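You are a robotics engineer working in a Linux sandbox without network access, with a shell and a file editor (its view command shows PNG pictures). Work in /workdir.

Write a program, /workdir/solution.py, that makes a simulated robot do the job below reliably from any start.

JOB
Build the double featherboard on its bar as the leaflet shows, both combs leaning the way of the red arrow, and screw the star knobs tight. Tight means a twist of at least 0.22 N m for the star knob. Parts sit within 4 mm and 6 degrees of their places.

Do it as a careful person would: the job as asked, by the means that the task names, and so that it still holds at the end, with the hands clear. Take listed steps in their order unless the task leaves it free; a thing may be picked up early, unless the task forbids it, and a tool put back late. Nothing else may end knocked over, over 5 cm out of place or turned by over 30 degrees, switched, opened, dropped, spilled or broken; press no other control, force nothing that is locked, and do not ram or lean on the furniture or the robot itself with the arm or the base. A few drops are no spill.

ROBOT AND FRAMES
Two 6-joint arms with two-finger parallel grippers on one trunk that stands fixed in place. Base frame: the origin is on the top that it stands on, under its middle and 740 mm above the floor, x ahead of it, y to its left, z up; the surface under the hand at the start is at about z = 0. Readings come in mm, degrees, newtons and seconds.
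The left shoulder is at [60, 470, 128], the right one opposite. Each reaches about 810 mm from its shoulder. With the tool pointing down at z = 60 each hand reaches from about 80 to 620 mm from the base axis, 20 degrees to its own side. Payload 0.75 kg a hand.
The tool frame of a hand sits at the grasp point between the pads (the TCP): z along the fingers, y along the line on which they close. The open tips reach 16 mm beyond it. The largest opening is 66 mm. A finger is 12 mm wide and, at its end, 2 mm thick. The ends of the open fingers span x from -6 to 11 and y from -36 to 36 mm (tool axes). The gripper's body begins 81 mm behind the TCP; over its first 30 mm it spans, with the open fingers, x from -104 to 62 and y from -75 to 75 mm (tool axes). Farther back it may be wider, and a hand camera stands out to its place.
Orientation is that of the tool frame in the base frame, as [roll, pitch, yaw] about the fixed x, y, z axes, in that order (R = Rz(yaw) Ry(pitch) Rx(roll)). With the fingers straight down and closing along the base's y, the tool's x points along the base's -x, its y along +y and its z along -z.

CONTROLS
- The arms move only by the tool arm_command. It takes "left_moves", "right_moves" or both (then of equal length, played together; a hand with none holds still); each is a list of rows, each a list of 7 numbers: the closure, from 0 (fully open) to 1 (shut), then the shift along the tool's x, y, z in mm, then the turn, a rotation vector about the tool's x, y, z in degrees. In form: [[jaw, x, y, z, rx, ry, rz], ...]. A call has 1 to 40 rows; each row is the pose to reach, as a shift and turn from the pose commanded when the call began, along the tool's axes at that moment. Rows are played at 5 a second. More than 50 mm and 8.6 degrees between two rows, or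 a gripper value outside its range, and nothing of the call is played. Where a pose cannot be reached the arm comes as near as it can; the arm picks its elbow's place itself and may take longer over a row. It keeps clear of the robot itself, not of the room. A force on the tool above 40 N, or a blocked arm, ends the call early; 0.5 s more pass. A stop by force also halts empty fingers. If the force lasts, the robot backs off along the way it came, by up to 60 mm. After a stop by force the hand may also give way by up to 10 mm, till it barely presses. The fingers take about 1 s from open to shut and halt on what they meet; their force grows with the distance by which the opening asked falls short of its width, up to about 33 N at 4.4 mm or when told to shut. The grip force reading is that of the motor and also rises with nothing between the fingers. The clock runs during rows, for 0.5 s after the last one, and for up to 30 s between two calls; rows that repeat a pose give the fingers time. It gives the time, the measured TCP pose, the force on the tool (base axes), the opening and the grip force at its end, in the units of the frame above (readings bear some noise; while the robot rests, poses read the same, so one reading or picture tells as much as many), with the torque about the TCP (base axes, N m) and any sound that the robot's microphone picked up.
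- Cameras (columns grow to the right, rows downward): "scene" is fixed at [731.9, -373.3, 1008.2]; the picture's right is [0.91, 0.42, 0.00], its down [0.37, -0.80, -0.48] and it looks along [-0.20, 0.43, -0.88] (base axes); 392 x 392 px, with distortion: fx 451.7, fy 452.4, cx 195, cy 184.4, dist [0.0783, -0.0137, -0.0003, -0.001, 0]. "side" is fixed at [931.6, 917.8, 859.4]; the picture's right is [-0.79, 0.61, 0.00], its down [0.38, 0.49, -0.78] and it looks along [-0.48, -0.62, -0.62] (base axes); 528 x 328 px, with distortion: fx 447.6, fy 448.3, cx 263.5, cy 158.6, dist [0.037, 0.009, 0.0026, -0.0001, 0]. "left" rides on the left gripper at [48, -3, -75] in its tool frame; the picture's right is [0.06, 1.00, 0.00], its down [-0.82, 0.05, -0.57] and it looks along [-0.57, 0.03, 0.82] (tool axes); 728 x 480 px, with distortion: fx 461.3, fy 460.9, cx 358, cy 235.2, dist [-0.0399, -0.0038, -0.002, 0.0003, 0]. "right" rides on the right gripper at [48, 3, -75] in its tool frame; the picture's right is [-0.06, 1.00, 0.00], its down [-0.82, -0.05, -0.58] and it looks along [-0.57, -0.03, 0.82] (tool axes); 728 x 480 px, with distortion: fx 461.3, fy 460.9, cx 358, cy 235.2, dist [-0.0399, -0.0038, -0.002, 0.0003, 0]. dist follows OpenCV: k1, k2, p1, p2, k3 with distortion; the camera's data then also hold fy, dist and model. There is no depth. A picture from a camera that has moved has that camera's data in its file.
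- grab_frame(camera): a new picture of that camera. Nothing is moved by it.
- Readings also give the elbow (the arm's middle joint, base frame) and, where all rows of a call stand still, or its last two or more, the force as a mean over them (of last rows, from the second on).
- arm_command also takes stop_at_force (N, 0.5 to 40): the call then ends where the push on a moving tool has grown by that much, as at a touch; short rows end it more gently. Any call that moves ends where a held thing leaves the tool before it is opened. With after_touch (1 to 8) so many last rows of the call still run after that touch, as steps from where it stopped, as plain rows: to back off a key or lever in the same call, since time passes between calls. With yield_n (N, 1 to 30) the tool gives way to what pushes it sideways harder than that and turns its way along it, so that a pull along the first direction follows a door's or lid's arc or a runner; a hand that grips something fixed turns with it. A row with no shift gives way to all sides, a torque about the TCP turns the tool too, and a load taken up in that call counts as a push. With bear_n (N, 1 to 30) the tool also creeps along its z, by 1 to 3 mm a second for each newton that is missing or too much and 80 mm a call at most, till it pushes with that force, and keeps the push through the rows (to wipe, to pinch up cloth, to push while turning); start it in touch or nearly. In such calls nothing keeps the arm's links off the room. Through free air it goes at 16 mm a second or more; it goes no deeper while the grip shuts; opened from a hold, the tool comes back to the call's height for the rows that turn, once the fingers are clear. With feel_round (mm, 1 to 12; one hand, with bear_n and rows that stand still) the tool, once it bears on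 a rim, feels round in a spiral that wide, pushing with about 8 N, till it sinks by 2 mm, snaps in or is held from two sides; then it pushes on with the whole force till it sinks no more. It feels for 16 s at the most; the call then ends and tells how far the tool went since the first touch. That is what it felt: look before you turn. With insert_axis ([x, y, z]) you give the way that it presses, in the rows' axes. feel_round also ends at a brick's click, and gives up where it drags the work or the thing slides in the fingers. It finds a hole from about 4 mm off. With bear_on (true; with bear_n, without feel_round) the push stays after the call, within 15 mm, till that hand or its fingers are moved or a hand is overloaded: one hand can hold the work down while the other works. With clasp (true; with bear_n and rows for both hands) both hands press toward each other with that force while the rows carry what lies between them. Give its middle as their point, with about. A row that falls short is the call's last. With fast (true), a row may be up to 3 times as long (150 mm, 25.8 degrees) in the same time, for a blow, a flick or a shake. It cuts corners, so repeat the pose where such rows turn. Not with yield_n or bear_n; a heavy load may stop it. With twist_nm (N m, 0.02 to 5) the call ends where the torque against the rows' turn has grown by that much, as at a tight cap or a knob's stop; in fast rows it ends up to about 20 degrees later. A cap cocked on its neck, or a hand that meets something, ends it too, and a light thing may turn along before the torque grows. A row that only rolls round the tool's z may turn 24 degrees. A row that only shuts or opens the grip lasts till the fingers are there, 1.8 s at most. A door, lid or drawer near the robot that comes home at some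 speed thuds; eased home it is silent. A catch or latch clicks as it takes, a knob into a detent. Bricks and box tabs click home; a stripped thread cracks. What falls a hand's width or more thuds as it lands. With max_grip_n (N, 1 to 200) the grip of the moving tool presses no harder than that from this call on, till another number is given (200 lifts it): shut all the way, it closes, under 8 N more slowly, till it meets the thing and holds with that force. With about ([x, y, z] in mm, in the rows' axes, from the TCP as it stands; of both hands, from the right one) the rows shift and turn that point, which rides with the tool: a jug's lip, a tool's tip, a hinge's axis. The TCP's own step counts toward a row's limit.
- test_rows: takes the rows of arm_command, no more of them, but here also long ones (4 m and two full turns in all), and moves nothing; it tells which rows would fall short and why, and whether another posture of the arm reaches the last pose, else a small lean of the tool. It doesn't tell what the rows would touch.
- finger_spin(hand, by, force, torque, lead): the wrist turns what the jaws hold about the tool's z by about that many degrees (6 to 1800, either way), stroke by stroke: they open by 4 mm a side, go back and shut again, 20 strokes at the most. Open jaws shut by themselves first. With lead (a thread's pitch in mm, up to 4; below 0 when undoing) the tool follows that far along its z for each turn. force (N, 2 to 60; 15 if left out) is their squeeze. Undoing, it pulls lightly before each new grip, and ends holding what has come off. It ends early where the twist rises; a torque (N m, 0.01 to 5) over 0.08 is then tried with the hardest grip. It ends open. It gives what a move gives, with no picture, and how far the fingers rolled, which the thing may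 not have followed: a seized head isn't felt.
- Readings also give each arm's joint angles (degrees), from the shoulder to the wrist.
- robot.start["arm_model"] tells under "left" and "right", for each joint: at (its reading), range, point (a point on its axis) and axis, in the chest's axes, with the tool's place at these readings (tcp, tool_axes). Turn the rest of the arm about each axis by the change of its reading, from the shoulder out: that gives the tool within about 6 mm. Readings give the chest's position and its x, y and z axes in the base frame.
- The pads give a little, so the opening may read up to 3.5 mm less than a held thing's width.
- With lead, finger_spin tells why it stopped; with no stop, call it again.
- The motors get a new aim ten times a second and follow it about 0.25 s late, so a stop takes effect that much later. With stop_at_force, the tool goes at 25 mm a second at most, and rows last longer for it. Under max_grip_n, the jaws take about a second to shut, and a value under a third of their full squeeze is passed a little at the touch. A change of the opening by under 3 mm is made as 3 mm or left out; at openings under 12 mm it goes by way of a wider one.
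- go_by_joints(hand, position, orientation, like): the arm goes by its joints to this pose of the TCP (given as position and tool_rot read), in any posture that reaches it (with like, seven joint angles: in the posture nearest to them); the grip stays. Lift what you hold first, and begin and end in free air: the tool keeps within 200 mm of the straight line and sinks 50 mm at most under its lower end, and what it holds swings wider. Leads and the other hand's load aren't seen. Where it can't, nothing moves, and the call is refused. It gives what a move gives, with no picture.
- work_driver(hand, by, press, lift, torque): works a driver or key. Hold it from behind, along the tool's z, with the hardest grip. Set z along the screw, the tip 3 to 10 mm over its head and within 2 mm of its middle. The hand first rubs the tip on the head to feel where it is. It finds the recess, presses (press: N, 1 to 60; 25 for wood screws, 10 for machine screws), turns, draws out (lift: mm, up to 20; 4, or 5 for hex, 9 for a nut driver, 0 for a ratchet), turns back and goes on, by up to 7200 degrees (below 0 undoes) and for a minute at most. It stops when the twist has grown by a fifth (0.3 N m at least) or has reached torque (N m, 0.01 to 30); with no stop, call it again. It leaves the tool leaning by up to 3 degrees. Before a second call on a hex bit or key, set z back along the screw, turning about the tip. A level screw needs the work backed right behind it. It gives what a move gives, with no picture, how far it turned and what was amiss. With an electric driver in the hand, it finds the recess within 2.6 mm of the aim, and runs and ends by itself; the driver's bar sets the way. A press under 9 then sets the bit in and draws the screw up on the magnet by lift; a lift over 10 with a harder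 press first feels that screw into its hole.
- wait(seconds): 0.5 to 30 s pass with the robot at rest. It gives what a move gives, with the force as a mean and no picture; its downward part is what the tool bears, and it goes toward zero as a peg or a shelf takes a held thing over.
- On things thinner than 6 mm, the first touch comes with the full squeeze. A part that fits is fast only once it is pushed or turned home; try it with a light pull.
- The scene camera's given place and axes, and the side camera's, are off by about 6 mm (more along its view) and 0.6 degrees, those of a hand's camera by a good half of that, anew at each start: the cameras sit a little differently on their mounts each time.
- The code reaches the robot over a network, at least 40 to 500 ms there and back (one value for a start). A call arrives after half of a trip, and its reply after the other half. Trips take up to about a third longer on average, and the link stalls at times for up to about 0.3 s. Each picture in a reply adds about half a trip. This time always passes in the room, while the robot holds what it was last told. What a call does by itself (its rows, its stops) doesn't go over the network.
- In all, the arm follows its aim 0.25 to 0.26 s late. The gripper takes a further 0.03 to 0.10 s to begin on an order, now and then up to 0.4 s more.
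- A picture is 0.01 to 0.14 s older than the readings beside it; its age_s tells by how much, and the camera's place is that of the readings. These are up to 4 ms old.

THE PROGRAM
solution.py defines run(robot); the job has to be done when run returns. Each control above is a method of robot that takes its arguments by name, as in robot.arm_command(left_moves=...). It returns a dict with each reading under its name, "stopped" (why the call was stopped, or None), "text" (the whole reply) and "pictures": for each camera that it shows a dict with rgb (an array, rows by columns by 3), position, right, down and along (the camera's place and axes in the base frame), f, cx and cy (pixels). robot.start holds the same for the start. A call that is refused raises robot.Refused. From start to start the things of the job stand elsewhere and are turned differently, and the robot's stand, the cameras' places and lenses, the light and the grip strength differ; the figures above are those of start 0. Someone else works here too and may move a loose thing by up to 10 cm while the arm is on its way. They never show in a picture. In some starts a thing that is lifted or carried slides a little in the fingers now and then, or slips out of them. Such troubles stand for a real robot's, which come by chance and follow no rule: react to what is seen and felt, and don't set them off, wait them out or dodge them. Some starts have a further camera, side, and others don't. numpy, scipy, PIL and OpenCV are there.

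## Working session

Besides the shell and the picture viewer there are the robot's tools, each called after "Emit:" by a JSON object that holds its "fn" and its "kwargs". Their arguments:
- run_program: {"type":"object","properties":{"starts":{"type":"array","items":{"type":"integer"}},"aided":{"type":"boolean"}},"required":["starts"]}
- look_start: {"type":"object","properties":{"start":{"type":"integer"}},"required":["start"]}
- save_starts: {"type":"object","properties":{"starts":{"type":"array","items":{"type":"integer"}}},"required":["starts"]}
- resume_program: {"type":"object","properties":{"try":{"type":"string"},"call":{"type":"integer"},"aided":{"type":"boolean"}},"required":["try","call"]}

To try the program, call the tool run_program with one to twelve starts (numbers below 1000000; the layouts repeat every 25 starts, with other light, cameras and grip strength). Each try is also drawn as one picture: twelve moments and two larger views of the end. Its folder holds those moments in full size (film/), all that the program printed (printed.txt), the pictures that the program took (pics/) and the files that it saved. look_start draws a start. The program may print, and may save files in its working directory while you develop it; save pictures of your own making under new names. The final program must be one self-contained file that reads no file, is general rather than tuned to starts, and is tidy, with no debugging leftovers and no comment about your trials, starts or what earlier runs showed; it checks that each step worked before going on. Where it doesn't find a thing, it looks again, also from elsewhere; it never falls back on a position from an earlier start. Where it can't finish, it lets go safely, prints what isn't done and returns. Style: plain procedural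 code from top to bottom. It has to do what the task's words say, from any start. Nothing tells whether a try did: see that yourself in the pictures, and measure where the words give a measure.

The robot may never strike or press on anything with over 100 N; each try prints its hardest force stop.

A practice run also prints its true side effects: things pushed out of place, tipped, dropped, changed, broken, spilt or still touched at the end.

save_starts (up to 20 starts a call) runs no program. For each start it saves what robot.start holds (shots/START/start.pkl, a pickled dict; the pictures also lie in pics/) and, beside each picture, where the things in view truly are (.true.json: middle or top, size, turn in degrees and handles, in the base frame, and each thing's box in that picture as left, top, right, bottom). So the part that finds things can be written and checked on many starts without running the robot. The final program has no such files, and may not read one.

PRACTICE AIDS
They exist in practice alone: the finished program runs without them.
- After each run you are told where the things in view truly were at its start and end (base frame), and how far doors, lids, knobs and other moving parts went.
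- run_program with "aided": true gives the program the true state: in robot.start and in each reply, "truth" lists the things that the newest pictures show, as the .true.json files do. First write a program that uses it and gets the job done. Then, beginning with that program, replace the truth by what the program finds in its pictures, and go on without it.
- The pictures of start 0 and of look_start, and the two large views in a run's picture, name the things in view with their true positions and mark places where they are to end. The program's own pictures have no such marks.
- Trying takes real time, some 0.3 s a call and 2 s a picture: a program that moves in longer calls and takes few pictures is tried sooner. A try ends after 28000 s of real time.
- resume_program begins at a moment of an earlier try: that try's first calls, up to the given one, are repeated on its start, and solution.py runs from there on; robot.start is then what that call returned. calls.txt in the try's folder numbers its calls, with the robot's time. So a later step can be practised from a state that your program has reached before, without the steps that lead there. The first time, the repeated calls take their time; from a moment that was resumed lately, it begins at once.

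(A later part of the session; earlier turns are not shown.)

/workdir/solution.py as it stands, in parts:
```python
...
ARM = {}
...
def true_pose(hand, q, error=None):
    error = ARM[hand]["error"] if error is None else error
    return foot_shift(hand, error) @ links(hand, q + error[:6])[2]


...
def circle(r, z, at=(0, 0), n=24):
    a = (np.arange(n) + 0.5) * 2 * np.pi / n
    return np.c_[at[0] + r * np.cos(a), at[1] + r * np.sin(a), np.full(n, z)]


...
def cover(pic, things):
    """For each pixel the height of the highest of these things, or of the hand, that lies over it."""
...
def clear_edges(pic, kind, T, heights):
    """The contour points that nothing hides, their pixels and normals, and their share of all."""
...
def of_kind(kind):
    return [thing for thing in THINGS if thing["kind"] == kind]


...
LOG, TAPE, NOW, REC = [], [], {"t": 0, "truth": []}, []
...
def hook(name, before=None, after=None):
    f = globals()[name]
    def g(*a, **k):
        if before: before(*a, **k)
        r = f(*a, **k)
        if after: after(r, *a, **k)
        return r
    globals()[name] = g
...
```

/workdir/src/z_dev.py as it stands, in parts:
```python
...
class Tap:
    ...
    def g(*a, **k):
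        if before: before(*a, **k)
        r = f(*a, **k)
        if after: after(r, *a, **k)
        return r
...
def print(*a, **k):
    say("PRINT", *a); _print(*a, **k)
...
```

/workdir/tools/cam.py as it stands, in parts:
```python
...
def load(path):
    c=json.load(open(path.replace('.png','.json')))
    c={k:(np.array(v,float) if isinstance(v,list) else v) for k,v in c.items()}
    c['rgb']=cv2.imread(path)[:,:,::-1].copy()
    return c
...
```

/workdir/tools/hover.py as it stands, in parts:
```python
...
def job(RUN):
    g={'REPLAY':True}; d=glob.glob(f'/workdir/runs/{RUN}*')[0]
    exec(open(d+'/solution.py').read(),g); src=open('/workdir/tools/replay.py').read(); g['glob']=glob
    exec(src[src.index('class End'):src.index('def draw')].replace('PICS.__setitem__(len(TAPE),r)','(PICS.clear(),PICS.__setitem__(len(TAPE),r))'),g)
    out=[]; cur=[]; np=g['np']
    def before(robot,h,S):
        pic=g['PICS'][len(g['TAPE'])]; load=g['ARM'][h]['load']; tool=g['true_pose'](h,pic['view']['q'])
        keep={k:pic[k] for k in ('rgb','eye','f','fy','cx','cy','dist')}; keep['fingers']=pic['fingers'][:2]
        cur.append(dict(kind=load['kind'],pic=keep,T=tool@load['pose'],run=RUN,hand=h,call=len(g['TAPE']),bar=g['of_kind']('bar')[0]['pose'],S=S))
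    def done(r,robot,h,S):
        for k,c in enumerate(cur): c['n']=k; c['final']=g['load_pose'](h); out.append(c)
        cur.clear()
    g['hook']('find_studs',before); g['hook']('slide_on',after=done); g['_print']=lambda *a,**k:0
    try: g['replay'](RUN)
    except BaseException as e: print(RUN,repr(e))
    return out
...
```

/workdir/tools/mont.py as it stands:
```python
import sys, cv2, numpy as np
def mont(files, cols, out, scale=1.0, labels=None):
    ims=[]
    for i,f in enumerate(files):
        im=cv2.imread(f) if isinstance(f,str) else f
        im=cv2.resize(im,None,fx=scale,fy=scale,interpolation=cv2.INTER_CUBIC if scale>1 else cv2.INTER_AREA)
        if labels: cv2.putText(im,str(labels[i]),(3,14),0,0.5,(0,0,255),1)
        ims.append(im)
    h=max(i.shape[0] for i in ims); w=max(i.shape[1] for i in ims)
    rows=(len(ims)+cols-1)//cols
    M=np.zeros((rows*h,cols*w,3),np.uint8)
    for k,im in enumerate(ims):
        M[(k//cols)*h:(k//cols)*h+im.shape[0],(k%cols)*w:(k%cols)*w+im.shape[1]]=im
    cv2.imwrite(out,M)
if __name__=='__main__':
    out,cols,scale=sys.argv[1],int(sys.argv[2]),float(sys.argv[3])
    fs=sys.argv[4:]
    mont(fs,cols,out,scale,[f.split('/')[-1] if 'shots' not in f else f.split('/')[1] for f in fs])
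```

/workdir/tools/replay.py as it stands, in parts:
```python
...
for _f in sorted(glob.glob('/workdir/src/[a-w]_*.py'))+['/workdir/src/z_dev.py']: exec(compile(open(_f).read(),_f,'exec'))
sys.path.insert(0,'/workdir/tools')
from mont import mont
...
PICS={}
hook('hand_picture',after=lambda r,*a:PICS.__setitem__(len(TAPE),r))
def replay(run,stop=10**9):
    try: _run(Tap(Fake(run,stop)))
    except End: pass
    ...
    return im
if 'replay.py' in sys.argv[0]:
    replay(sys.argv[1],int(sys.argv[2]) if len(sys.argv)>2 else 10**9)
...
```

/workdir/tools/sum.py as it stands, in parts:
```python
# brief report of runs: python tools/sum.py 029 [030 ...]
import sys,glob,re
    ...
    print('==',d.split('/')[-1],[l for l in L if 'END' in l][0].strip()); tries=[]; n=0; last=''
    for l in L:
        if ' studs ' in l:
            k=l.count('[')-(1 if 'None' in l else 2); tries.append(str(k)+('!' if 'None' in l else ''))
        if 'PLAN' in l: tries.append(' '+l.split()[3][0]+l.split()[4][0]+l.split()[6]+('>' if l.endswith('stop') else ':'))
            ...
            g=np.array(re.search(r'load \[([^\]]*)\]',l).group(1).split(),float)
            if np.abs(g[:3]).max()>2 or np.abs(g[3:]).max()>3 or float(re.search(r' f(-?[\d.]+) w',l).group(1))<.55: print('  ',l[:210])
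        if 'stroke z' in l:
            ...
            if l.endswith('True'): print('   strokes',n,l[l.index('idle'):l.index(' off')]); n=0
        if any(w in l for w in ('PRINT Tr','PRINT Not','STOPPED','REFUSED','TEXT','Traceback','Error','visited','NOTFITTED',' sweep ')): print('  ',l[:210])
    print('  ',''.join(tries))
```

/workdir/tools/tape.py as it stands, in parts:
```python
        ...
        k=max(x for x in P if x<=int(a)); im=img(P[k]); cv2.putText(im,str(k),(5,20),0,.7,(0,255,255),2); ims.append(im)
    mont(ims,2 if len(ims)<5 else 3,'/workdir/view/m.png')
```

Emit:
{"fn": "run_program", "kwargs": {"starts": [4,6,7,8,9,10,11,12,13,14,15,16], "aided": true}}

```text
start 4: the program ran to its end; ended at 1537 s after 902 calls; force stops 0; side effects: none; picture: runs/031_start4/film.png
truly, at the start (base frame, mm): ash featherboard middle [372.0, -214.0, 18.0], turned 82.0 degrees; ash featherboard middle [361.0, 390.0, 18.0], turned 43.0 degrees; walnut spacer middle [510.0, -121.0, 18.0], turned -103.0 degrees; thick brass washer middle [530.0, -165.0, 21.0], turned 90.0 degrees; walnut spacer middle [484.0, 307.0, 18.0], turned -9.0 degrees; thick brass washer middle [530.0, 355.0, 21.0], turned 90.0 degrees; star knob middle [458.0, -251.0, 20.0], turned 65.0 degrees; star knob middle [601.0, 163.0, 20.0], turned -142.0 degrees; featherboard leaflet middle [189.0, 87.0, 133.0], turned 85.0 degrees; mitre slot bar middle [455.0, 95.0, 49.0], turned 90.0 degrees; featherboard kit board middle [500.0, 95.0, 12.0], turned 90.0 degrees
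truly, at the end (base frame, mm): ash featherboard middle [450.0, 95.0, 63.0], turned 90.0 degrees; ash featherboard middle [449.0, 95.0, 27.0], turned 90.0 degrees; walnut spacer middle [455.0, 50.0, 45.0], turned -89.0 degrees; thick brass washer middle [456.0, 49.0, 74.0], turned 119.0 degrees; walnut spacer middle [456.0, 139.0, 45.0], turned -39.0 degrees; thick brass washer middle [456.0, 139.0, 74.0], turned 55.0 degrees; star knob middle [456.0, 49.0, 86.0], turned -23.0 degrees; star knob middle [454.0, 140.0, 86.0], turned 157.0 degrees
The featherboard is built and both knobs are tight.

start 6: the program ran to its end; ended at 1756 s after 962 calls; force stops 0; side effects: none; picture: runs/031_start6/film.png
truly, at the start (base frame, mm): ash featherboard middle [420.0, -302.0, 18.0], turned -60.0 degrees; ash featherboard middle [369.0, 291.0, 18.0], turned -73.0 degrees; walnut spacer middle [558.0, -313.0, 18.0], turned -18.0 degrees; thick brass washer middle [530.0, -265.0, 21.0], turned 90.0 degrees; walnut spacer middle [483.0, 292.0, 18.0], turned 99.0 degrees; thick brass washer middle [530.0, 255.0, 21.0], turned 90.0 degrees; star knob middle [638.0, -289.0, 20.0], turned -38.0 degrees; star knob middle [557.0, 152.0, 20.0], turned -21.0 degrees; mitre slot bar middle [455.0, -5.0, 49.0], turned 90.0 degrees; featherboard leaflet middle [186.0, -99.0, 133.0], turned 95.0 degrees; featherboard kit board middle [500.0, -5.0, 12.0], turned 90.0 degrees
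truly, at the end (base frame, mm): ash featherboard middle [448.0, -4.0, 27.0], turned 89.0 degrees; ash featherboard middle [449.0, -4.0, 63.0], turned 91.0 degrees; walnut spacer middle [455.0, -50.0, 45.0], turned 14.0 degrees; thick brass washer middle [456.0, -50.0, 74.0], turned 119.0 degrees; walnut spacer middle [456.0, 40.0, 45.0], turned 95.0 degrees; thick brass washer middle [456.0, 40.0, 74.0], turned 90.0 degrees; star knob middle [456.0, -51.0, 86.0], turned -41.0 degrees; star knob middle [456.0, 39.0, 86.0], turned -55.0 degrees
Trouble: the right arm was stopped: stopped in row 1 (right hand): the held thing left the tool; the commanded pose is now the measured one
The featherboard is built and both knobs are tight.

start 7: the program ran to its end; ended at 2028 s after 955 calls; force stops 0; side effects: none; picture: runs/031_start7/film.png
truly, at the start (base frame, mm): ash featherboard middle [438.0, -255.0, 18.0], turned -14.0 degrees; ash featherboard middle [476.0, 359.0, 18.0], turned 7.0 degrees; walnut spacer middle [441.0, -145.0, 18.0], turned -31.0 degrees; thick brass washer middle [580.0, -215.0, 21.0], turned 90.0 degrees; walnut spacer middle [599.0, 258.0, 18.0], turned -91.0 degrees; thick brass washer middle [580.0, 305.0, 21.0], turned 90.0 degrees; star knob middle [651.0, 50.0, 20.0], turned 166.0 degrees; star knob middle [622.0, 351.0, 20.0], turned 173.0 degrees; featherboard leaflet middle [210.0, -15.0, 133.0], turned 100.0 degrees; mitre slot bar middle [505.0, 45.0, 49.0], turned 90.0 degrees; featherboard kit board middle [550.0, 45.0, 12.0], turned 90.0 degrees
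truly, at the end (base frame, mm): ash featherboard middle [500.0, 46.0, 63.0], turned 91.0 degrees; ash featherboard middle [500.0, 46.0, 27.0], turned 90.0 degrees; walnut spacer middle [506.0, 1.0, 45.0], turned -32.0 degrees; thick brass washer middle [505.0, 1.0, 74.0], turned 106.0 degrees; walnut spacer middle [505.0, 90.0, 45.0], turned -120.0 degrees; thick brass washer middle [506.0, 90.0, 74.0], turned 65.0 degrees; star knob middle [504.0, 1.0, 86.0], turned 159.0 degrees; star knob middle [505.0, 91.0, 86.0], turned 124.0 degrees
Trouble: the right arm was stopped: stopped in row 11 (right hand): the held thing left the tool; the commanded pose is now the measured one
The featherboard is built and both knobs are tight.

start 8: the program ran to its end; ended at 1935 s after 997 calls; force stops 0; side effects: none; picture: runs/031_start8/film.png
truly, at the start (base frame, mm): ash featherboard middle [440.0, -138.0, 18.0], turned -82.0 degrees; ash featherboard middle [433.0, 337.0, 18.0], turned -177.0 degrees; walnut spacer middle [567.0, -272.0, 18.0], turned 83.0 degrees; thick brass washer middle [580.0, -215.0, 21.0], turned 90.0 degrees; walnut spacer middle [436.0, 231.0, 18.0], turned 26.0 degrees; thick brass washer middle [580.0, 305.0, 21.0], turned 90.0 degrees; star knob middle [703.0, -229.0, 20.0], turned 167.0 degrees; star knob middle [713.0, 94.0, 20.0], turned -14.0 degrees; featherboard leaflet middle [248.0, -19.0, 133.0], turned 85.0 degrees; mitre slot bar middle [505.0, 45.0, 49.0], turned 90.0 degrees; featherboard kit board middle [550.0, 45.0, 12.0], turned 90.0 degrees
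truly, at the end (base frame, mm): ash featherboard middle [497.0, 45.0, 63.0], turned 91.0 degrees; ash featherboard middle [500.0, 45.0, 27.0], turned 90.0 degrees; walnut spacer middle [505.0, 0.0, 45.0], turned 96.0 degrees; thick brass washer middle [505.0, 0.0, 74.0], turned 106.0 degrees; walnut spacer middle [506.0, 89.0, 45.0], turned 10.0 degrees; thick brass washer middle [505.0, 89.0, 74.0], turned 60.0 degrees; star knob middle [504.0, 0.0, 86.0], turned 176.0 degrees; star knob middle [505.0, 89.0, 86.0], turned -131.0 degrees
Trouble: the left arm was stopped: stopped in row 5 (left hand): the held thing left the tool; the commanded pose is now the measured one
The featherboard is built and both knobs are tight.

start 9: the program ran to its end; ended at 1653 s after 943 calls; force stops 0; side effects: none; picture: runs/031_start9/film.png
truly, at the start (base frame, mm): ash featherboard middle [425.0, -183.0, 18.0], turned 80.0 degrees; ash featherboard middle [443.0, 272.0, 18.0], turned -48.0 degrees; walnut spacer middle [513.0, -265.0, 18.0], turned 81.0 degrees; thick brass washer middle [580.0, -215.0, 21.0], turned 90.0 degrees; walnut spacer middle [560.0, 347.0, 18.0], turned -4.0 degrees; thick brass washer middle [580.0, 305.0, 21.0], turned 90.0 degrees; star knob middle [670.0, 163.0, 20.0], turned 116.0 degrees; star knob middle [636.0, -7.0, 20.0], turned 156.0 degrees; featherboard leaflet middle [216.0, -22.0, 133.0], turned 85.0 degrees; mitre slot bar middle [505.0, 45.0, 49.0], turned 90.0 degrees; featherboard kit board middle [550.0, 45.0, 12.0], turned 90.0 degrees
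truly, at the end (base frame, mm): ash featherboard middle [500.0, 47.0, 27.0], turned 90.0 degrees; ash featherboard middle [500.0, 47.0, 63.0], turned 90.0 degrees; walnut spacer middle [505.0, 1.0, 45.0], turned 92.0 degrees; thick brass washer middle [505.0, 1.0, 74.0], turned 92.0 degrees; walnut spacer middle [505.0, 91.0, 45.0], turned -49.0 degrees; thick brass washer middle [506.0, 91.0, 74.0], turned 65.0 degrees; star knob middle [506.0, 2.0, 86.0], turned 56.0 degrees; star knob middle [504.0, 92.0, 86.0], turned 123.0 degrees
Trouble: the right arm was stopped: stopped in row 5 (right hand): the held thing left the tool; the commanded pose is now the measured one
The featherboard is built and both knobs are tight.

start 10: the program ran to its end; ended at 1575 s after 869 calls; force stops 0; side effects: none; picture: runs/031_start10/film.png
truly, at the start (base frame, mm): ash featherboard middle [409.0, -226.0, 18.0], turned -69.0 degrees; ash featherboard middle [467.0, 232.0, 18.0], turned 92.0 degrees; walnut spacer middle [535.0, -265.0, 18.0], turned -102.0 degrees; thick brass washer middle [580.0, -215.0, 21.0], turned 90.0 degrees; walnut spacer middle [531.0, 285.0, 18.0], turned -73.0 degrees; thick brass washer middle [580.0, 305.0, 21.0], turned 90.0 degrees; star knob middle [671.0, 8.0, 20.0], turned 129.0 degrees; star knob middle [677.0, -60.0, 20.0], turned 56.0 degrees; featherboard leaflet middle [217.0, 113.0, 133.0], turned 77.0 degrees; mitre slot bar middle [505.0, 45.0, 49.0], turned 90.0 degrees; featherboard kit board middle [550.0, 45.0, 12.0], turned 90.0 degrees
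truly, at the end (base frame, mm): ash featherboard middle [498.0, 45.0, 63.0], turned 92.0 degrees; ash featherboard middle [499.0, 45.0, 27.0], turned 90.0 degrees; walnut spacer middle [506.0, 0.0, 45.0], turned -88.0 degrees; thick brass washer middle [505.0, 0.0, 74.0], turned 108.0 degrees; walnut spacer middle [505.0, 90.0, 45.0], turned -102.0 degrees; thick brass washer middle [506.0, 90.0, 74.0], turned 77.0 degrees; star knob middle [505.0, 91.0, 86.0], turned 90.0 degrees; star knob middle [506.0, 0.0, 86.0], turned 37.0 degrees
The featherboard is built and both knobs are tight.

start 11: the program ran to its end; ended at 1751 s after 898 calls; force stops 0; side effects: none; picture: runs/031_start11/film.png
truly, at the start (base frame, mm): ash featherboard middle [463.0, -241.0, 18.0], turned 71.0 degrees; ash featherboard middle [437.0, 328.0, 18.0], turned -151.0 degrees; walnut spacer middle [602.0, -276.0, 18.0], turned -52.0 degrees; thick brass washer middle [580.0, -215.0, 21.0], turned 90.0 degrees; walnut spacer middle [580.0, 256.0, 18.0], turned 50.0 degrees; thick brass washer middle [580.0, 305.0, 21.0], turned 90.0 degrees; star knob middle [705.0, 139.0, 20.0], turned -39.0 degrees; star knob middle [681.0, 307.0, 20.0], turned -98.0 degrees; featherboard leaflet middle [214.0, 4.0, 133.0], turned 85.0 degrees; mitre slot bar middle [505.0, 45.0, 49.0], turned 90.0 degrees; featherboard kit board middle [550.0, 45.0, 12.0], turned 90.0 degrees
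truly, at the end (base frame, mm): ash featherboard middle [499.0, 46.0, 63.0], turned 91.0 degrees; ash featherboard middle [499.0, 45.0, 27.0], turned 90.0 degrees; walnut spacer middle [505.0, 1.0, 45.0], turned -23.0 degrees; thick brass washer middle [506.0, 0.0, 74.0], turned 118.0 degrees; walnut spacer middle [506.0, 90.0, 45.0], turned 32.0 degrees; thick brass washer middle [505.0, 91.0, 74.0], turned 49.0 degrees; star knob middle [505.0, -1.0, 86.0], turned -93.0 degrees; star knob middle [504.0, 90.0, 86.0], turned -164.0 degrees
The featherboard is built and both knobs are tight.

start 12: the program ran to its end; ended at 4856 s after 1419 calls; force stops 0; side effects: none; picture: runs/031_start12/film.png
truly, at the start (base frame, mm): ash featherboard middle [367.0, -188.0, 18.0], turned -94.0 degrees; ash featherboard middle [388.0, 363.0, 18.0], turned -57.0 degrees; walnut spacer middle [460.0, -134.0, 18.0], turned 63.0 degrees; thick brass washer middle [530.0, -165.0, 21.0], turned 90.0 degrees; walnut spacer middle [480.0, 341.0, 18.0], turned 10.0 degrees; thick brass washer middle [530.0, 355.0, 21.0], turned 90.0 degrees; star knob middle [666.0, 78.0, 20.0], turned -108.0 degrees; star knob middle [626.0, 384.0, 20.0], turned 24.0 degrees; featherboard leaflet middle [179.0, 77.0, 133.0], turned 96.0 degrees; mitre slot bar middle [455.0, 95.0, 49.0], turned 90.0 degrees; featherboard kit board middle [500.0, 95.0, 12.0], turned 90.0 degrees
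truly, at the end (base frame, mm): ash featherboard middle [449.0, 95.0, 64.0], turned 90.0 degrees; ash featherboard middle [447.0, 96.0, 28.0], turned 89.0 degrees; walnut spacer middle [455.0, 50.0, 46.0], turned 57.0 degrees; thick brass washer middle [438.0, 38.0, 74.0], turned 32.0 degrees; thick brass washer middle [456.0, 140.0, 74.0], turned 52.0 degrees; star knob middle [666.0, 78.0, 20.0], turned -108.0 degrees; star knob middle [626.0, 383.0, 20.0], turned 24.0 degrees
Trouble: a washer does not sit in its place
Not done: a washer could not be fitted

start 13: the program ran to its end; ended at 1680 s after 927 calls; force stops 0; side effects: none; picture: runs/031_start13/film.png
truly, at the start (base frame, mm): ash featherboard middle [397.0, -167.0, 18.0], turned -168.0 degrees; ash featherboard middle [381.0, 371.0, 18.0], turned -169.0 degrees; walnut spacer middle [515.0, -90.0, 18.0], turned 90.0 degrees; thick brass washer middle [530.0, -165.0, 21.0], turned 90.0 degrees; walnut spacer middle [536.0, 314.0, 18.0], turned 173.0 degrees; thick brass washer middle [530.0, 355.0, 21.0], turned 90.0 degrees; star knob middle [581.0, -6.0, 20.0], turned -14.0 degrees; star knob middle [591.0, 57.0, 20.0], turned 21.0 degrees; featherboard leaflet middle [166.0, 111.0, 133.0], turned 91.0 degrees; mitre slot bar middle [455.0, 95.0, 49.0], turned 90.0 degrees; featherboard kit board middle [500.0, 95.0, 12.0], turned 90.0 degrees
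truly, at the end (base frame, mm): ash featherboard middle [450.0, 95.0, 63.0], turned 90.0 degrees; ash featherboard middle [448.0, 95.0, 27.0], turned 90.0 degrees; walnut spacer middle [455.0, 50.0, 45.0], turned 104.0 degrees; thick brass washer middle [456.0, 50.0, 74.0], turned 135.0 degrees; walnut spacer middle [456.0, 140.0, 45.0], turned 144.0 degrees; thick brass washer middle [456.0, 140.0, 74.0], turned 66.0 degrees; star knob middle [456.0, 48.0, 86.0], turned -40.0 degrees; star knob middle [456.0, 139.0, 86.0], turned -21.0 degrees
The featherboard is built and both knobs are tight.

start 14: the program ran to its end; ended at 1482 s after 926 calls; force stops 0; side effects: none; picture: runs/031_start14/film.png
truly, at the start (base frame, mm): ash featherboard middle [436.0, -158.0, 18.0], turned 159.0 degrees; ash featherboard middle [471.0, 264.0, 18.0], turned -120.0 degrees; walnut spacer middle [542.0, -172.0, 18.0], turned 0.0 degrees; thick brass washer middle [580.0, -215.0, 21.0], turned 90.0 degrees; walnut spacer middle [575.0, 230.0, 18.0], turned 90.0 degrees; thick brass washer middle [580.0, 305.0, 21.0], turned 90.0 degrees; star knob middle [677.0, -204.0, 20.0], turned 7.0 degrees; star knob middle [677.0, -32.0, 20.0], turned 0.0 degrees; featherboard leaflet middle [239.0, 140.0, 133.0], turned 86.0 degrees; mitre slot bar middle [505.0, 45.0, 49.0], turned 90.0 degrees; featherboard kit board middle [550.0, 45.0, 12.0], turned 90.0 degrees
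truly, at the end (base frame, mm): ash featherboard middle [500.0, 46.0, 63.0], turned 91.0 degrees; ash featherboard middle [498.0, 45.0, 27.0], turned 91.0 degrees; walnut spacer middle [505.0, 0.0, 45.0], turned 15.0 degrees; thick brass washer middle [505.0, 0.0, 74.0], turned 106.0 degrees; walnut spacer middle [505.0, 90.0, 45.0], turned 75.0 degrees; thick brass washer middle [505.0, 89.0, 74.0], turned 61.0 degrees; star knob middle [507.0, -1.0, 86.0], turned -2.0 degrees; star knob middle [507.0, 89.0, 86.0], turned -1.0 degrees
The featherboard is built and both knobs are tight.

start 15: the program ran to its end; ended at 1656 s after 889 calls; force stops 0; side effects: none; picture: runs/031_start15/film.png
truly, at the start (base frame, mm): ash featherboard middle [470.0, -344.0, 18.0], turned -46.0 degrees; ash featherboard middle [408.0, 156.0, 18.0], turned 67.0 degrees; walnut spacer middle [429.0, -243.0, 18.0], turned 2.0 degrees; thick brass washer middle [580.0, -315.0, 21.0], turned 90.0 degrees; walnut spacer middle [536.0, 183.0, 18.0], turned 7.0 degrees; thick brass washer middle [580.0, 205.0, 21.0], turned 90.0 degrees; star knob middle [705.0, -132.0, 20.0], turned 39.0 degrees; star knob middle [551.0, 281.0, 20.0], turned -107.0 degrees; featherboard leaflet middle [206.0, -86.0, 133.0], turned 79.0 degrees; mitre slot bar middle [505.0, -55.0, 49.0], turned 90.0 degrees; featherboard kit board middle [550.0, -55.0, 12.0], turned 90.0 degrees
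truly, at the end (base frame, mm): ash featherboard middle [500.0, -54.0, 27.0], turned 90.0 degrees; ash featherboard middle [500.0, -55.0, 63.0], turned 90.0 degrees; walnut spacer middle [506.0, -101.0, 45.0], turned 17.0 degrees; thick brass washer middle [506.0, -100.0, 74.0], turned 106.0 degrees; walnut spacer middle [506.0, -10.0, 45.0], turned -7.0 degrees; thick brass washer middle [506.0, -10.0, 74.0], turned 80.0 degrees; star knob middle [507.0, -100.0, 86.0], turned 4.0 degrees; star knob middle [504.0, -11.0, 86.0], turned -163.0 degrees
The featherboard is built and both knobs are tight.

start 16: the program ran to its end; ended at 4530 s after 1461 calls; force stops 0; side effects: feather washer on the floor; picture: runs/031_start16/film.png
truly, at the start (base frame, mm): ash featherboard middle [422.0, -209.0, 18.0], turned 12.0 degrees; ash featherboard middle [449.0, 330.0, 18.0], turned 77.0 degrees; walnut spacer middle [545.0, -98.0, 18.0], turned 68.0 degrees; thick brass washer middle [530.0, -165.0, 21.0], turned 90.0 degrees; walnut spacer middle [549.0, 287.0, 18.0], turned -40.0 degrees; thick brass washer middle [530.0, 355.0, 21.0], turned 90.0 degrees; star knob middle [510.0, 214.0, 20.0], turned -121.0 degrees; star knob middle [652.0, 225.0, 20.0], turned -90.0 degrees; mitre slot bar middle [455.0, 95.0, 49.0], turned 90.0 degrees; featherboard leaflet middle [192.0, 73.0, 133.0], turned 85.0 degrees; featherboard kit board middle [500.0, 95.0, 12.0], turned 90.0 degrees
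truly, at the end (base frame, mm): ash featherboard middle [449.0, 96.0, 64.0], turned 89.0 degrees; ash featherboard middle [446.0, 96.0, 28.0], turned 90.0 degrees; walnut spacer middle [455.0, 50.0, 46.0], turned 102.0 degrees; thick brass washer middle [456.0, 141.0, 74.0], turned 59.0 degrees; star knob middle [510.0, 214.0, 20.0], turned -121.0 degrees; star knob middle [652.0, 225.0, 20.0], turned -90.0 degrees
Trouble: a washer does not go onto the studs
Not done: a washer could not be fitted
```

```bash
cd /workdir && python - <<'E'
s=open('tools/sum.py').read()
s=s.replace("for l in L:\n        if ' studs '","shown=0\n    for l in L:\n        if ' studs '")
s=s.replace("'NOTFITTED',' sweep ')): print('  ',l[:210])","'NOTFITTED',' sweep ')):\n            shown+=1\n            if shown<9: print('  ',l[:170].replace('; the commanded pose is now the measured one',''))")
s=s.replace("np.abs(g[:3]).max()>2 or np.abs(g[3:]).max()>3","np.abs(g[:3]).max()>2.5 or np.abs(g[3:]).max()>4")
s=s.replace("'PRINT Tr',","'PRINT Tr',").replace("'STOPPED',","")
open('tools/sum.py','w').write(s)
E
python tools/sum.py 031
```

```text
== 031_start4 1536.9 #902 END cpu 21.2
    485.4 #255   visited True [450.47  91.44  54.55] truth [448.0, 96.0, 64.0] yaw 90.0 tilt 0 z [54.0, 73.0] [['load']]
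    545.9 #301   visited True [457.18 136.85  72.65] truth [455.0, 141.0, 74.0] yaw 60.0 tilt 0 z [73.0, 76.0] [['load']]
    661.7 #357   visited True [456.25  46.34  73.07] truth [455.0, 50.0, 74.0] yaw 118.0 tilt 0 z [73.0, 76.0] [['load']]
   strokes 31 idle 0.07 M 0.32 0.33 0.42 0.48 w 35.5
   strokes 31 idle 0.06 M 0.22 0.22 0.27 0.33 0.4 0.46 0.49 w 35.5
    cl5:4 sl25:6 sr35:4 cr40:3 wl25:4 wr25:7 kr35:5 kl25:4
== 031_start6 1756.4 #962 END cpu 24.41
    225.2 #81   visited True [ 448.   -352.34    9.21] truth [446.0, -355.0, 18.0] yaw -60.0 tilt 0 z [9.0, 27.0] [['load'], ['co', 'c+', 'f0.99', 'u24396']]
    254.8 #102 PRINT Trouble: the right arm was stopped: stopped in row 1 (right hand): the held thing left the tool
    349.1 #126   visited False [448.69  -2.24  18.54] truth [369.0, 291.0, 18.0] yaw -73.0 tilt 0 z [9.0, 27.0] [['load']]
    349.1 #126 NOTFITTED knob [ 157.42 -101.4    -0.22] -57.52 truth [557.0, 152.0, 20.0] yaw -21.0 tilt 0 z [9.0, 31.0]
    373.0 #131   visited True [366.29 295.03   9.16] truth [369.0, 291.0, 18.0] yaw -73.0 tilt 0 z [9.0, 27.0] [['load']]
    388.6 #136   visited True [ 447.57 -334.02    9.06] truth [446.0, -337.0, 18.0] yaw -57.0 tilt 0 z [9.0, 27.0] [['load']]
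    430.6 #160   load [-1.42  0.1  -2.62  0.51  3.55 -0.17] ['f0.47', 'f0.47'] 35 f0.70 w 57.2 in bar [ -0.43   6.94 109.7 ] tilt [-3.4  0.1] truth [450.0, -4.0, 126.0] yaw 90.0 tilt 4 z [112.0, 141.0]
    569.9 #248   load [-0.4  -0.01 -4.3   0.09  2.74 -0.  ] ['f0.20', 'f0.21'] 35 f0.75 w 26.2 in bar [ 44.51  -1.37 108.48] tilt [1.69 1.5 ] truth [456.0, 40.0, 126.0] yaw 90.0 tilt 2 z [116.0, 135.0]
    720.7 #337   load [ 0.19 -0.01 -2.76  0.18 -0.54  0.  ] ['f0.38', 'f0.13'] 4 f0.98 w 22.4 in bar [-43.85   0.3  110.17] tilt [ 0.73 -0.41] truth [456.0, -49.0, 119.0] yaw 120.0 tilt 1 z [118.0, 121.0]
    838.1 #417   visited True [453.61  43.97  72.88] truth [455.0, 40.0, 74.0] yaw 86.0 tilt 0 z [73.0, 76.0] [['load']]
   strokes 31 idle 0.07 M 0.38 0.39 0.5 w 35.4
   strokes 31 idle 0.07 M 0.16 0.56 w 35.0
    cr25: cr25: cr25:6 sr25:4 sl25:4 cl15:5 wr25:7!4 wl25:4 kl25:4 kr25:7!4
== 031_start7 2027.6 #955 END cpu 24.65
    259.0 #82   visited True [473.5  307.15   9.1 ] truth [476.0, 306.0, 18.0] yaw 11.0 tilt 0 z [9.0, 27.0] [['load'], ['co', 'c+', 'f0.99', 'u19668']]
    302.7 #104   load [ 0.86  0.01 -2.63  0.12 -4.81 -0.05] ['f0.48', 'f0.48'] 27 f0.83 w 57.4 in bar [ -0.11   6.23 108.3 ] tilt [ 4.64 -0.27] truth [498.0, 45.0, 125.0] yaw 90.0 tilt 5 z [110.0, 140.0]
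    534.7 #233 PRINT Trouble: the right arm was stopped: stopped in row 11 (right hand): the held thing left the tool
    643.3 #257   visited False [495.53  46.    54.51] truth [499.0, 46.0, 28.0] yaw 90.0 tilt 0 z [19.0, 37.0] [['load']]
    643.3 #257 NOTFITTED spacer [-45.26  -0.63  27.3 ] -45.12 truth [505.0, 0.0, 46.0] yaw -31.0 tilt 0 z [37.0, 55.0]
    672.4 #264   visited True [ 449.12 -240.03    9.02] truth [451.0, -240.0, 18.0] yaw 9.0 tilt 0 z [9.0, 27.0] [['load']]
    891.8 #387   visited True [501.93  91.14  73.08] truth [505.0, 90.0, 74.0] yaw 60.0 tilt 0 z [72.0, 76.0] [['load']]
   strokes 31 idle 0.06 M 0.35 0.41 0.43 0.55 w 36.3
   strokes 31 idle 0.06 M 0.29 0.32 0.41 0.45 0.51 w 35.5
    cl15: cl15:4 sl25:4 sr30:4 cr10> cr15> cr40:4 wl25:4 wr30:4 kl53:4 kl25:4
== 031_start8 1935.0 #997 END cpu 24.99
    252.9 #92 PRINT Trouble: the left arm was stopped: stopped in row 5 (left hand): the held thing left the tool
    353.6 #116   visited False [500.02  43.69  18.46] truth [440.0, -138.0, 18.0] yaw -82.0 tilt 0 z [9.0, 27.0] [['load']]
    353.6 #116 NOTFITTED knob [  49.05 -208.05   -0.39] -49.79 truth [713.0, 94.0, 20.0] yaw -14.0 tilt 0 z [9.0, 31.0]
    376.9 #122   visited True [433.19 333.71   9.05] truth [431.0, 336.0, 18.0] yaw -176.0 tilt 0 z [9.0, 27.0] [['load']]
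    419.3 #145   load [ 1.92  0.27 -2.95  0.74 -2.48  0.02] ['f0.49', 'f0.38'] 35 f0.64 w 57.0 in bar [  2.93   5.19 110.14] tilt [2.31 0.15] truth [501.0, 45.0, 128.0] yaw 90.0 tilt 4 z [113.0, 142.0]
    827.2 #396   visited True [503.84  88.27  73.1 ] truth [505.0, 90.0, 74.0] yaw 60.0 tilt 0 z [73.0, 76.0] [['load']]
    985.8 #470   load [ 0.94 -0.82 -5.74 -1.65 -9.96  3.1 ] ['f0.55', 'f0.26'] 13 f0.85 w 35.5 in bar [ 46.72   0.87 100.67] tilt [-8.92  4.15] truth [506.0, 90.0, 121.0] yaw -83.0 tilt 10 z [105.0, 136.0]
   strokes 31 idle 0.07 M 0.07 0.12 0.29 0.32 0.34 0.46 0.48 w 35.2
   strokes 31 idle 0.07 M 0.13 0.42 0.43 0.47 w 35.5
    cl25: cl25:7 sl25:4 sr35:4 cr0> cr45:5 wl25:7!4 wr25:4 kl53: kl53:7!6 kr40:4
== 031_start9 1652.8 #943 END cpu 25.02
    221.4 #90 PRINT Trouble: the right arm was stopped: stopped in row 5 (right hand): the held thing left the tool
    327.3 #116   visited False [496.64  48.03  18.47] truth [443.0, 272.0, 18.0] yaw -48.0 tilt 0 z [9.0, 27.0] [['load']]
    327.3 #116 NOTFITTED knob [ 117.41 -166.49   -0.22] -63.7 truth [670.0, 163.0, 20.0] yaw 116.0 tilt 0 z [9.0, 31.0]
    353.0 #123   visited True [ 424.48 -182.57    9.03] truth [426.0, -184.0, 18.0] yaw 80.0 tilt 0 z [9.0, 27.0] [['load']]
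    448.5 #175   visited True [625.84 380.88   8.97] truth [630.0, 377.0, 18.0] yaw -4.0 tilt 0 z [9.0, 27.0] [['load'], ['sp', 'c+', 'f0.98', 'u30941']]
    633.2 #289   load [ 2.99  0.4  -1.74  1.36 -3.83 -0.2 ] ['f0.56', 'f0.51'] 35 f0.69 w 57.3 in bar [  2.64   4.54 111.22] tilt [3.97 1.05] truth [500.0, 45.0, 127.0] yaw 90.0 tilt 5 z [113.0, 142.0]
    714.1 #355   visited True [501.62  92.54  73.09] truth [506.0, 89.0, 74.0] yaw 60.0 tilt 0 z [73.0, 76.0] [['load']]
    760.7 #377   load [1.3  0.03 0.29 0.19 4.42 0.  ] ['f0.93'] 1 f0.93 w 23.1 in bar [-258.65  -72.9    29.72] tilt [-4.39  0.46] truth [579.0, -215.0, 40.0] yaw 90.0 tilt 1 z [38.0, 41.0]
   strokes 31 idle 0.06 M 0.2 0.21 0.25 0.28 0.36 0.39 0.45 0.34 w 35.7
   strokes 31 idle 0.06 M 0.11 0.2 0.29 0.31 0.37 0.21 w 35.7
    cr40: cr40:4 sl25: sl25:4 sr30:5 cl15:5 wl25:4 wr56:4 kr53:5 kl40:4
== 031_start10 1574.4 #869 END cpu 22.36
    580.5 #300   visited True [507.39  90.54  73.21] truth [505.0, 89.0, 74.0] yaw 60.0 tilt 0 z [73.0, 76.0] [['load']]
   strokes 31 idle 0.07 M 0.34 0.37 0.48 w 35.5
   strokes 31 idle 0.06 M 0.06 0.13 0.35 0.47 w 35.5
    cl35:3 sl25:4 sr30:6 cr45:6 wl25:5 wr30:4 kr50:5 kr60:6
== 031_start11 1750.9 #898 END cpu 20.76
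    265.5 #97   load [ 0.43  0.24 -4.17 -0.21 -1.14  0.34] ['f0.48', 'f0.41'] 35 f0.54 w 57.3 in bar [  1.02   6.02 111.28] tilt [ 1.02 -0.97] truth [500.0, 46.0, 129.0] yaw 90.0 tilt 3 z [116.0, 143.0]
    640.7 #319   visited True [502.35  89.73  72.85] truth [505.0, 90.0, 74.0] yaw 60.0 tilt 0 z [73.0, 76.0] [['load']]
   strokes 31 idle 0.07 M 0.13 0.26 0.27 0.34 0.46 0.49 w 35.8
   strokes 31 idle 0.07 M 0.26 0.28 0.37 0.4 0.51 w 35.5
    cl30:5 sl25:4 sr35:6 cr40:4 wl20:7!4 wr25:6 kl45:7 kl30:4
== 031_start12 4856.1 #1419 END cpu 98.75
    342.1 #135   visited True [415.11 373.3    9.07] truth [407.0, 370.0, 18.0] yaw 9.0 tilt 0 z [9.0, 27.0] [['load'], ['sp', 'c+', 'f0.97', 'u44113']]
    779.9 #392   visited True [464.35 142.88  73.05] truth [455.0, 139.0, 74.0] yaw 68.0 tilt 0 z [73.0, 76.0] [['load']]
    831.2 #414   load [ 4.17 -2.46  0.44 -1.03  6.82 -0.03] ['f0.53', 'f0.61'] 35 f0.96 w 22.2 in bar [-256.38  -75.97   32.47] tilt [-6.39 -2.86] truth [530.0, -165.0, 43.0] yaw 90.0 tilt 0 z [41.0, 44.0]
    852.9 #420   load [10.01 -1.35 -0.17 -0.41  0.26  0.  ] ['f0.74', 'f0.63'] 35 f0.86 w 22.2 in bar [-37.76  -5.33 112.32] tilt [-0.01  0.23] truth [446.0, 49.0, 119.0] yaw 30.0 tilt 7 z [116.0, 122.0]
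    858.9 #425   load [ 4.65  0.14  0.57 -0.72 -0.56  0.  ] ['f0.60', 'f0.61'] 7 f0.91 w 22.2 in bar [-40.27  -2.77  99.51] tilt [ 0.36 -1.15] truth [440.0, 43.0, 105.0] yaw 30.0 tilt 7 z [102.0, 109.0]
    999.2 #464   visited False [464.2   51.64  72.3 ] truth [438.0, 38.0, 74.0] yaw 32.0 tilt 0 z [72.0, 76.0] [['load']]
    999.2 #464 NOTFITTED peg [-259.3   -76.11    0.24] -90.28 
    999.2 #464 PRINT Trouble: a washer does not sit in its place
   1084.7 #484   visited False [464.07  51.61  72.29] truth [438.0, 38.0, 74.0] yaw 32.0 tilt 0 z [72.0, 76.0] [['load']]
   1084.7 #484 NOTFITTED peg [-259.33  -76.08    0.28] -90.29 
   1128.1 #497   visited False [ 684.94 -230.54    9.  ] truth [438.0, 38.0, 74.0] yaw 32.0 tilt 0 z [72.0, 76.0] [['load'], ['wa', 'c+', 'f0.37', 'X']]
    cl5:7 sl25: sl20:4 sr30:4 cr5> cl35:7!7!7!7 wl25:4 wr53:4 wr53: wr53: wr53: wr53: wr53: wr53: wr53: wr53: wr53: wr53: wr53: wr53: wr53: wr53: wr53: wr53: wr53: wr53: wr53: wr53: wr53: wr53:
== 031_start13 1679.9 #927 END cpu 24.03
    682.5 #364   load [ 0.44 -0.02 -3.02  0.11 -0.08 -0.  ] ['f0.51', 'f0.32'] 35 f0.79 w 22.4 in bar [-42.98  -0.37  95.85] tilt [ 0.3  -0.21] truth [456.0, 53.0, 107.0] yaw 135.0 tilt 0 z [105.0, 108.0]
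    733.6 #384   visited True [450.96  52.82  72.28] truth [455.0, 51.0, 74.0] yaw 135.0 tilt 0 z [73.0, 76.0] [['load']]
   strokes 31 idle 0.06 M 0.17 0.17 0.23 0.25 0.34 0.37 0.42 0.5 w 35.3
   strokes 31 idle 0.05 M 0.08 0.12 0.37 0.38 0.42 0.41 0.31 w 35.0
    cl5:5 sl25:4 sr35:6 cr5> cr40:6 wl20:4 wr30:4 kr45:5 kl25:4
== 031_start14 1482.2 #926 END cpu 22.14
    409.4 #225   load [ 2.64  0.55  0.29  0.48 -0.01  0.24] ['f0.61', 'f0.85'] 2 f0.85 w 57.4 in bar [-204.16   72.34   22.1 ] tilt [-0.59  0.55] truth [435.0, -158.0, 39.0] yaw 160.0 tilt 0 z [30.0, 49.0]
    642.2 #395   load [ 5.16 -0.52  2.78  0.77  1.99 -0.33] ['f0.71', 'f0.80'] 11 f0.84 w 36.0 in bar [ -79.55 -168.2    18.46] tilt [-0.07 -1.52] truth [679.0, -32.0, 37.0] yaw -1.0 tilt 0 z [25.0, 48.0]
   strokes 31 idle 0.07 M 0.15 0.27 0.27 0.35 0.43 0.51 w 35.8
   strokes 31 idle 0.07 M 0.29 0.3 0.31 0.2 0.29 0.39 0.34 0.29 w 36.0
    cl35:4 sl25:4 sr35:4 cr5> cr45:4 wl20:4 wr30:7 kr58:7 kr35:4
== 031_start15 1656.2 #889 END cpu 23.33
    215.2 #79   visited False [ 690.65 -160.68    9.  ] truth [705.0, -132.0, 20.0] yaw 39.0 tilt 0 z [9.0, 31.0] [['load'], ['kn', 'c+', 'f0.34', 'X']]
    247.7 #87   visited True [545.43 279.99   8.93] truth [551.0, 281.0, 20.0] yaw -107.0 tilt 0 z [9.0, 31.0] [['load']]
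    731.4 #365   visited True [497.   -11.13  72.71] truth [505.0, -10.0, 74.0] yaw 80.0 tilt 0 z [73.0, 76.0] [['load']]
   strokes 31 idle 0.06 M 0.09 0.19 0.24 0.29 0.33 0.35 0.38 0.5 w 35.5
   strokes 31 idle 0.06 M 0.26 0.29 0.38 0.48 w 35.6
    cr25:5 sr20:4 sl30:4 cl45:4 wr20:4 wl25:4 kr50:4 kl35:7
== 031_start16 4530.1 #1461 END cpu 102.18
    577.2 #330   visited True [466.15 143.38  73.44] truth [456.0, 140.0, 74.0] yaw 60.0 tilt 0 z [73.0, 76.0] [['load']]
    624.2 #352   load [-3.55  1.43  0.14 -0.01 -0.14 -0.  ] ['f0.93'] 1 f0.93 w 22.3 in bar [-265.15  -73.24   31.19] tilt [-0.04 -0.07] truth [528.0, -166.0, 42.0] yaw 90.0 tilt 0 z [40.0, 43.0]
    750.8 #446   load [14.93  0.    5.76 -2.04  3.77 -0.  ] ['f-1.00', 'f-1.00'] 35 f0.97 w 22.3 in bar [-35.2   -5.33  77.53] tilt [-3.95 -0.12] truth [454.0, 50.0, 83.0] yaw 45.0 tilt 0 z [81.0, 84.0]
    758.1 #452   load [ 0.62 -0.15  3.34 -3.37 -1.72  0.  ] ['f0.67', 'f0.62'] 35 f0.97 w 22.3 in bar [-42.83   1.21 101.37] tilt [ 0.09 -4.07] truth [448.0, 42.0, 102.0] yaw 45.0 tilt 4 z [99.0, 105.0]
    779.6 #467   load [ 6.01 -0.45  3.54 -3.19 -2.08  0.  ] ['f0.71', 'f0.72'] 33 f0.83 w 22.3 in bar [-42.91  -5.29 104.04] tilt [ 0.5  -4.18] truth [450.0, 37.0, 102.0] yaw 39.0 tilt 34 z [92.0, 113.0]
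    800.4 #482   load [ 5.71  0.01  1.56 -3.19 -0.25 -0.  ] ['f0.58', 'f0.72'] 35 f0.73 w 22.3 in bar [-38.15  -3.79  98.07] tilt [-1.21 -3.18] truth [445.0, 37.0, 96.0] yaw 37.0 tilt 33 z [86.0, 106.0]
    821.9 #497   load [-7.46 -1.34  3.87 -2.76 -2.09  0.  ] ['f0.71', 'f0.65'] 6 f0.89 w 22.3 in bar [-55.66   4.41 101.69] tilt [ 0.5  -4.05] truth [439.0, 27.0, 96.0] yaw 36.0 tilt 33 z [85.0, 106.0]
    839.1 #507 PRINT Trouble: a washer does not go onto the studs
    905.5 #521 TEXT heard: thud, thud, thud
    951.5 #532   visited False [466.3   53.07  72.61] truth [456.0, 141.0, 74.0] yaw 59.0 tilt 1 z [72.0, 76.0] [['load']]
    951.5 #532 NOTFITTED peg [-260.71  -75.61    0.04] -90.16 
    993.4 #545   visited False [ 672.02 -231.9     9.  ] truth [456.0, 141.0, 74.0] yaw 59.0 tilt 1 z [72.0, 76.0] [['load'], ['wa', 'c+', 'f0.42', 'X']]
   1009.2 #548   sweep washer
   1108.9 #574   visited False [ 669.03 -231.66    8.99] truth [456.0, 141.0, 74.0] yaw 59.0 tilt 1 z [72.0, 76.0] [['load'], ['wa', 'c+', 'f0.34', 'X']]
    cl25:6 sl25:6 sr35:6 cr40:7!7!7 wl20:7 wr50:7!7!7!7!7!6!7!7!7!7! wr53: wr53: wr53: wr53: wr53: wr53: wr53: wr53: wr53: wr53: wr53: wr53: wr53: wr56: wr56: wr56: wr56: wr56: wr56: wr56: wr56: wr56:
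```

```bash
cd /workdir && cat > tools/old.py <<'E'
# exec after setting RUN: loads the run's own program with the replay helpers; keeps only the pictures in KEEP (and the last)
import sys,glob,pickle,os
REPLAY=True
exec(compile(open(glob.glob(f'/workdir/runs/{RUN}*')[0]+'/solution.py').read(),'solution.py','exec'))
_src=open('/workdir/tools/replay.py').read()
KEEP=globals().get('KEEP',())
exec(_src[_src.index('sys.path.insert'):_src.index("if 'replay.py'")].replace('PICS.__setitem__(len(TAPE),r)','([PICS.pop(k) for k in list(PICS) if k not in KEEP],PICS.__setitem__(len(TAPE),r))'))
_p=_print; _print=lambda *a,**k:0
E
cat > tools/inhand.py <<'E'
import sys
ims=[]
for arg in sys.argv[1:]:
    RUN,stops=arg.split(':'); stops=[int(a) for a in stops.split(',')]
    g=dict(RUN=RUN,stops=stops,ims=ims); exec(open('/workdir/tools/old.py').read(),g)
    exec('''
def after(r,robot,h):
    if len(TAPE) in stops:
        pic=PICS[len(TAPE)]; load=ARM[h]['load']; T=true_pose(h,pic['view']['q'])@load['pose']
        heights = cover(dict(pic, fingers=pic["fingers"][:2]), of_kind("bar"))
        s=.68 if load['kind']=='comb' else 2; im=cv2.resize(pic['rgb'][:,:,::-1],None,fx=s,fy=s,interpolation=cv2.INTER_CUBIC)
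        for x,y in clear_edges(pic,load['kind'],T,heights)[1]: cv2.circle(im,(int((x+.5)*s),int((y+.5)*s)),1,(0,255,0),-1)
        im=im[:326,:495] if s<1 else im[150:476,470:965]
        im=np.ascontiguousarray(im); cv2.putText(im,RUN[9:]+' '+str(len(TAPE)),(3,20),0,.6,(255,0,255),2); ims.append(im); _p(len(TAPE),load['pose'][:3,3])
hook('check_load',after=after)
replay(RUN,max(stops)+1)''',g)
g['mont'](ims,3,'/workdir/view/m.png')
E
grep -E " load |studs|PLAN washer|tip" runs/031_start16/log.txt | sed -n '/PLAN washer right/,$p' | head -24 | cut -c1-200; OMP_NUM_THREADS=1 timeout 200 python tools/inhand.py 031_start12:414,420,425,434 031_start16:352,358,446,452,467
```

```text
 577.2 #330 PLAN washer right lean 50 cost 7.35 at [ 542.5  -162.44   18.91] to [-45.   0.  73.] 
 624.2 #352   load [-3.55  1.43  0.14 -0.01 -0.14 -0.  ] ['f0.93'] 1 f0.93 w 22.3 in bar [-265.15  -73.24   31.19] tilt [-0.04 -0.07] truth [528.0, -166.0, 42.0] yaw 90.0 tilt 0 z [40.0, 43.0]
 635.1 #356   load [-1.82 -0.05  0.31 -0.01  0.32  0.  ] ['f0.98'] 1 f0.98 w 22.3 in bar [-48.32   3.5  112.37] tilt [-0.33  0.08] truth [453.0, 51.0, 123.0] yaw 45.0 tilt 0 z [121.0, 124.0]
 639.4 #361   load [-0.06 -0.02 -0.01  0.11 -0.05  0.  ] ['f0.96'] 1 f0.96 w 22.3 in bar [-43.98   0.49  96.81] tilt [ 0.31 -0.27] truth [456.0, 56.0, 107.0] yaw 45.0 tilt 1 z [105.0, 109.0]
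 639.4 #361   tip [-0.16  0.23 -0.  ] 2 f0.92
 652.9 #370   studs None [-0.6 -1.3  7. ] [ 0.1 -0.9  2.6] [-0.6 -1.6 -0.3] [ 0.4 -2.2 -0.5] [ 0.5 -2.4 -0.6] [-0.2 -0.1 -0.5] [ 0.3 -0.5 -0.6] [0.9 0.8 1.6]
 659.4 #376   load [ 0.26 -0.09 -0.01 -0.21  0.65 -0.  ] ['f0.96'] 1 f0.96 w 22.3 in bar [-44.15  -0.76  98.43] tilt [-0.41 -0.26] truth [458.0, 54.0, 109.0] yaw 45.0 tilt 0 z [107.0, 111.0]
 659.4 #376   tip [ 0.05 -0.09 -0.  ] 2 f0.92
 673.2 #385   studs None [-0.9  0.1  7.6] [-1.2 -0.3  3.1] [-0.9 -1.1 -0.5] [ 0.5 -1.4 -0.4] [ 1.  -2.1 -0.3] [-0.1 -1.6 -0.5] [ 1.6  0.4 -0.7] [1.3 1.5 3.7]
 679.5 #391   load [-0.21  0.03  0.06  0.05  1.04 -0.  ] ['f0.97'] 1 f0.97 w 22.3 in bar [-43.66   2.85 101.32] tilt [-0.42  0.14] truth [454.0, 55.0, 112.0] yaw 45.0 tilt 0 z [110.0, 114.0]
 679.5 #391   tip [-0.09  0.39 -0.  ] 2 f0.88
 693.2 #400   studs None [-1.4 -0.6  7. ] [-0.7 -0.4  2.2] [-0.4 -0.7 -0.6] [ 0.6 -1.3 -0.6] [ 0.8 -1.4 -0.6] [ 0.7 -0.  -0.7] [-0.1 -0.1 -0.8] [2.5 3.4 2.4]
 699.4 #406   load [ 0.39 -0.01 -0.04  0.11 -0.08 -0.  ] ['f0.97'] 1 f0.97 w 22.3 in bar [-44.08  -3.27  97.76] tilt [ 0.24 -0.53] truth [460.0, 54.0, 108.0] yaw 45.0 tilt 0 z [107.0, 110.0]
 699.4 #406   tip [ 0.09  0.22 -0.  ] 2 f0.93
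 712.8 #415   studs None [-0.2 -0.6  6.5] [-0.5 -0.5  2.6] [-0.1 -0.7 -0.5] [ 0.2 -1.9 -0.6] [ 0.4 -1.9 -0.6] [ 1.2  0.6 -0.8] [-2.1 -0.3 -0.8] [ 1.2 -1.8  2.4]
 719.3 #421   load [-0.09 -0.03  0.    0.02  0.15 -0.  ] ['f0.97'] 1 f0.97 w 22.3 in bar [-43.65   0.01  97.73] tilt [ 0.04 -0.38] truth [457.0, 55.0, 108.0] yaw 45.0 tilt 0 z [107.0, 110.0]
 719.3 #421   tip [-0.21  0.32 -0.  ] 2 f0.90
 732.7 #430   studs None [0.1 1.1 5.5] [0.6 1.5 1.5] [ 1.1  1.4 -0.6] [ 2.2  0.6 -0.6] [ 2.5  0.2 -0.6] [ 1.  -1.2 -0.7] [-1.5 -1.8 -0.8] [1.  0.9 1.4]
 739.0 #436   load [-0.05  0.02 -0.02 -0.01  0.09 -0.  ] ['f0.99'] 1 f0.99 w 22.3 in bar [-45.93   0.98 100.66] tilt [ 0.22 -0.45] truth [456.0, 52.0, 111.0] yaw 45.0 tilt 0 z [110.0, 113.0]
 739.0 #436   tip [-0.34  0.65 -0.  ] 2 f0.93
 750.8 #446   load [14.93  0.    5.76 -2.04  3.77 -0.  ] ['f-1.00', 'f-1.00'] 35 f0.97 w 22.3 in bar [-35.2   -5.33  77.53] tilt [-3.95 -0.12] truth [454.0, 50.0, 83.0] yaw 45.0 tilt 0 z [81.0, 84.0]
 750.8 #446   studs None [-0.4 -0.3  6.1] [-0.5 -0.3  3.4] [-0.3 -0.3 -0.6] [ 0.9 -2.1 -0.6] [ 1.2 -2.2 -0.6] [-1.   2.1 -8.3] [ 2.3  1.9 -1. ]
 758.1 #452   load [ 0.62 -0.15  3.34 -3.37 -1.72  0.  ] ['f0.67', 'f0.62'] 35 f0.97 w 22.3 in bar [-42.83   1.21 101.37] tilt [ 0.09 -4.07] truth [448.0, 42.0, 102.0] yaw 45.0 tilt 4 z [99.0, 105.0]
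 758.1 #452   tip [-0.57  0.83 -0.  ] 2 f0.90
414 [-1.8  -2.46 12.69]
420 [-6.74 -3.83 21.39]
425 [-9.58 -3.68 25.13]
352 [4.14 1.43 7.93]
446 [-8.82  1.28 14.69]
452 [-11.93   1.24  13.32]
467 [-18.36   1.13  16.07]
```

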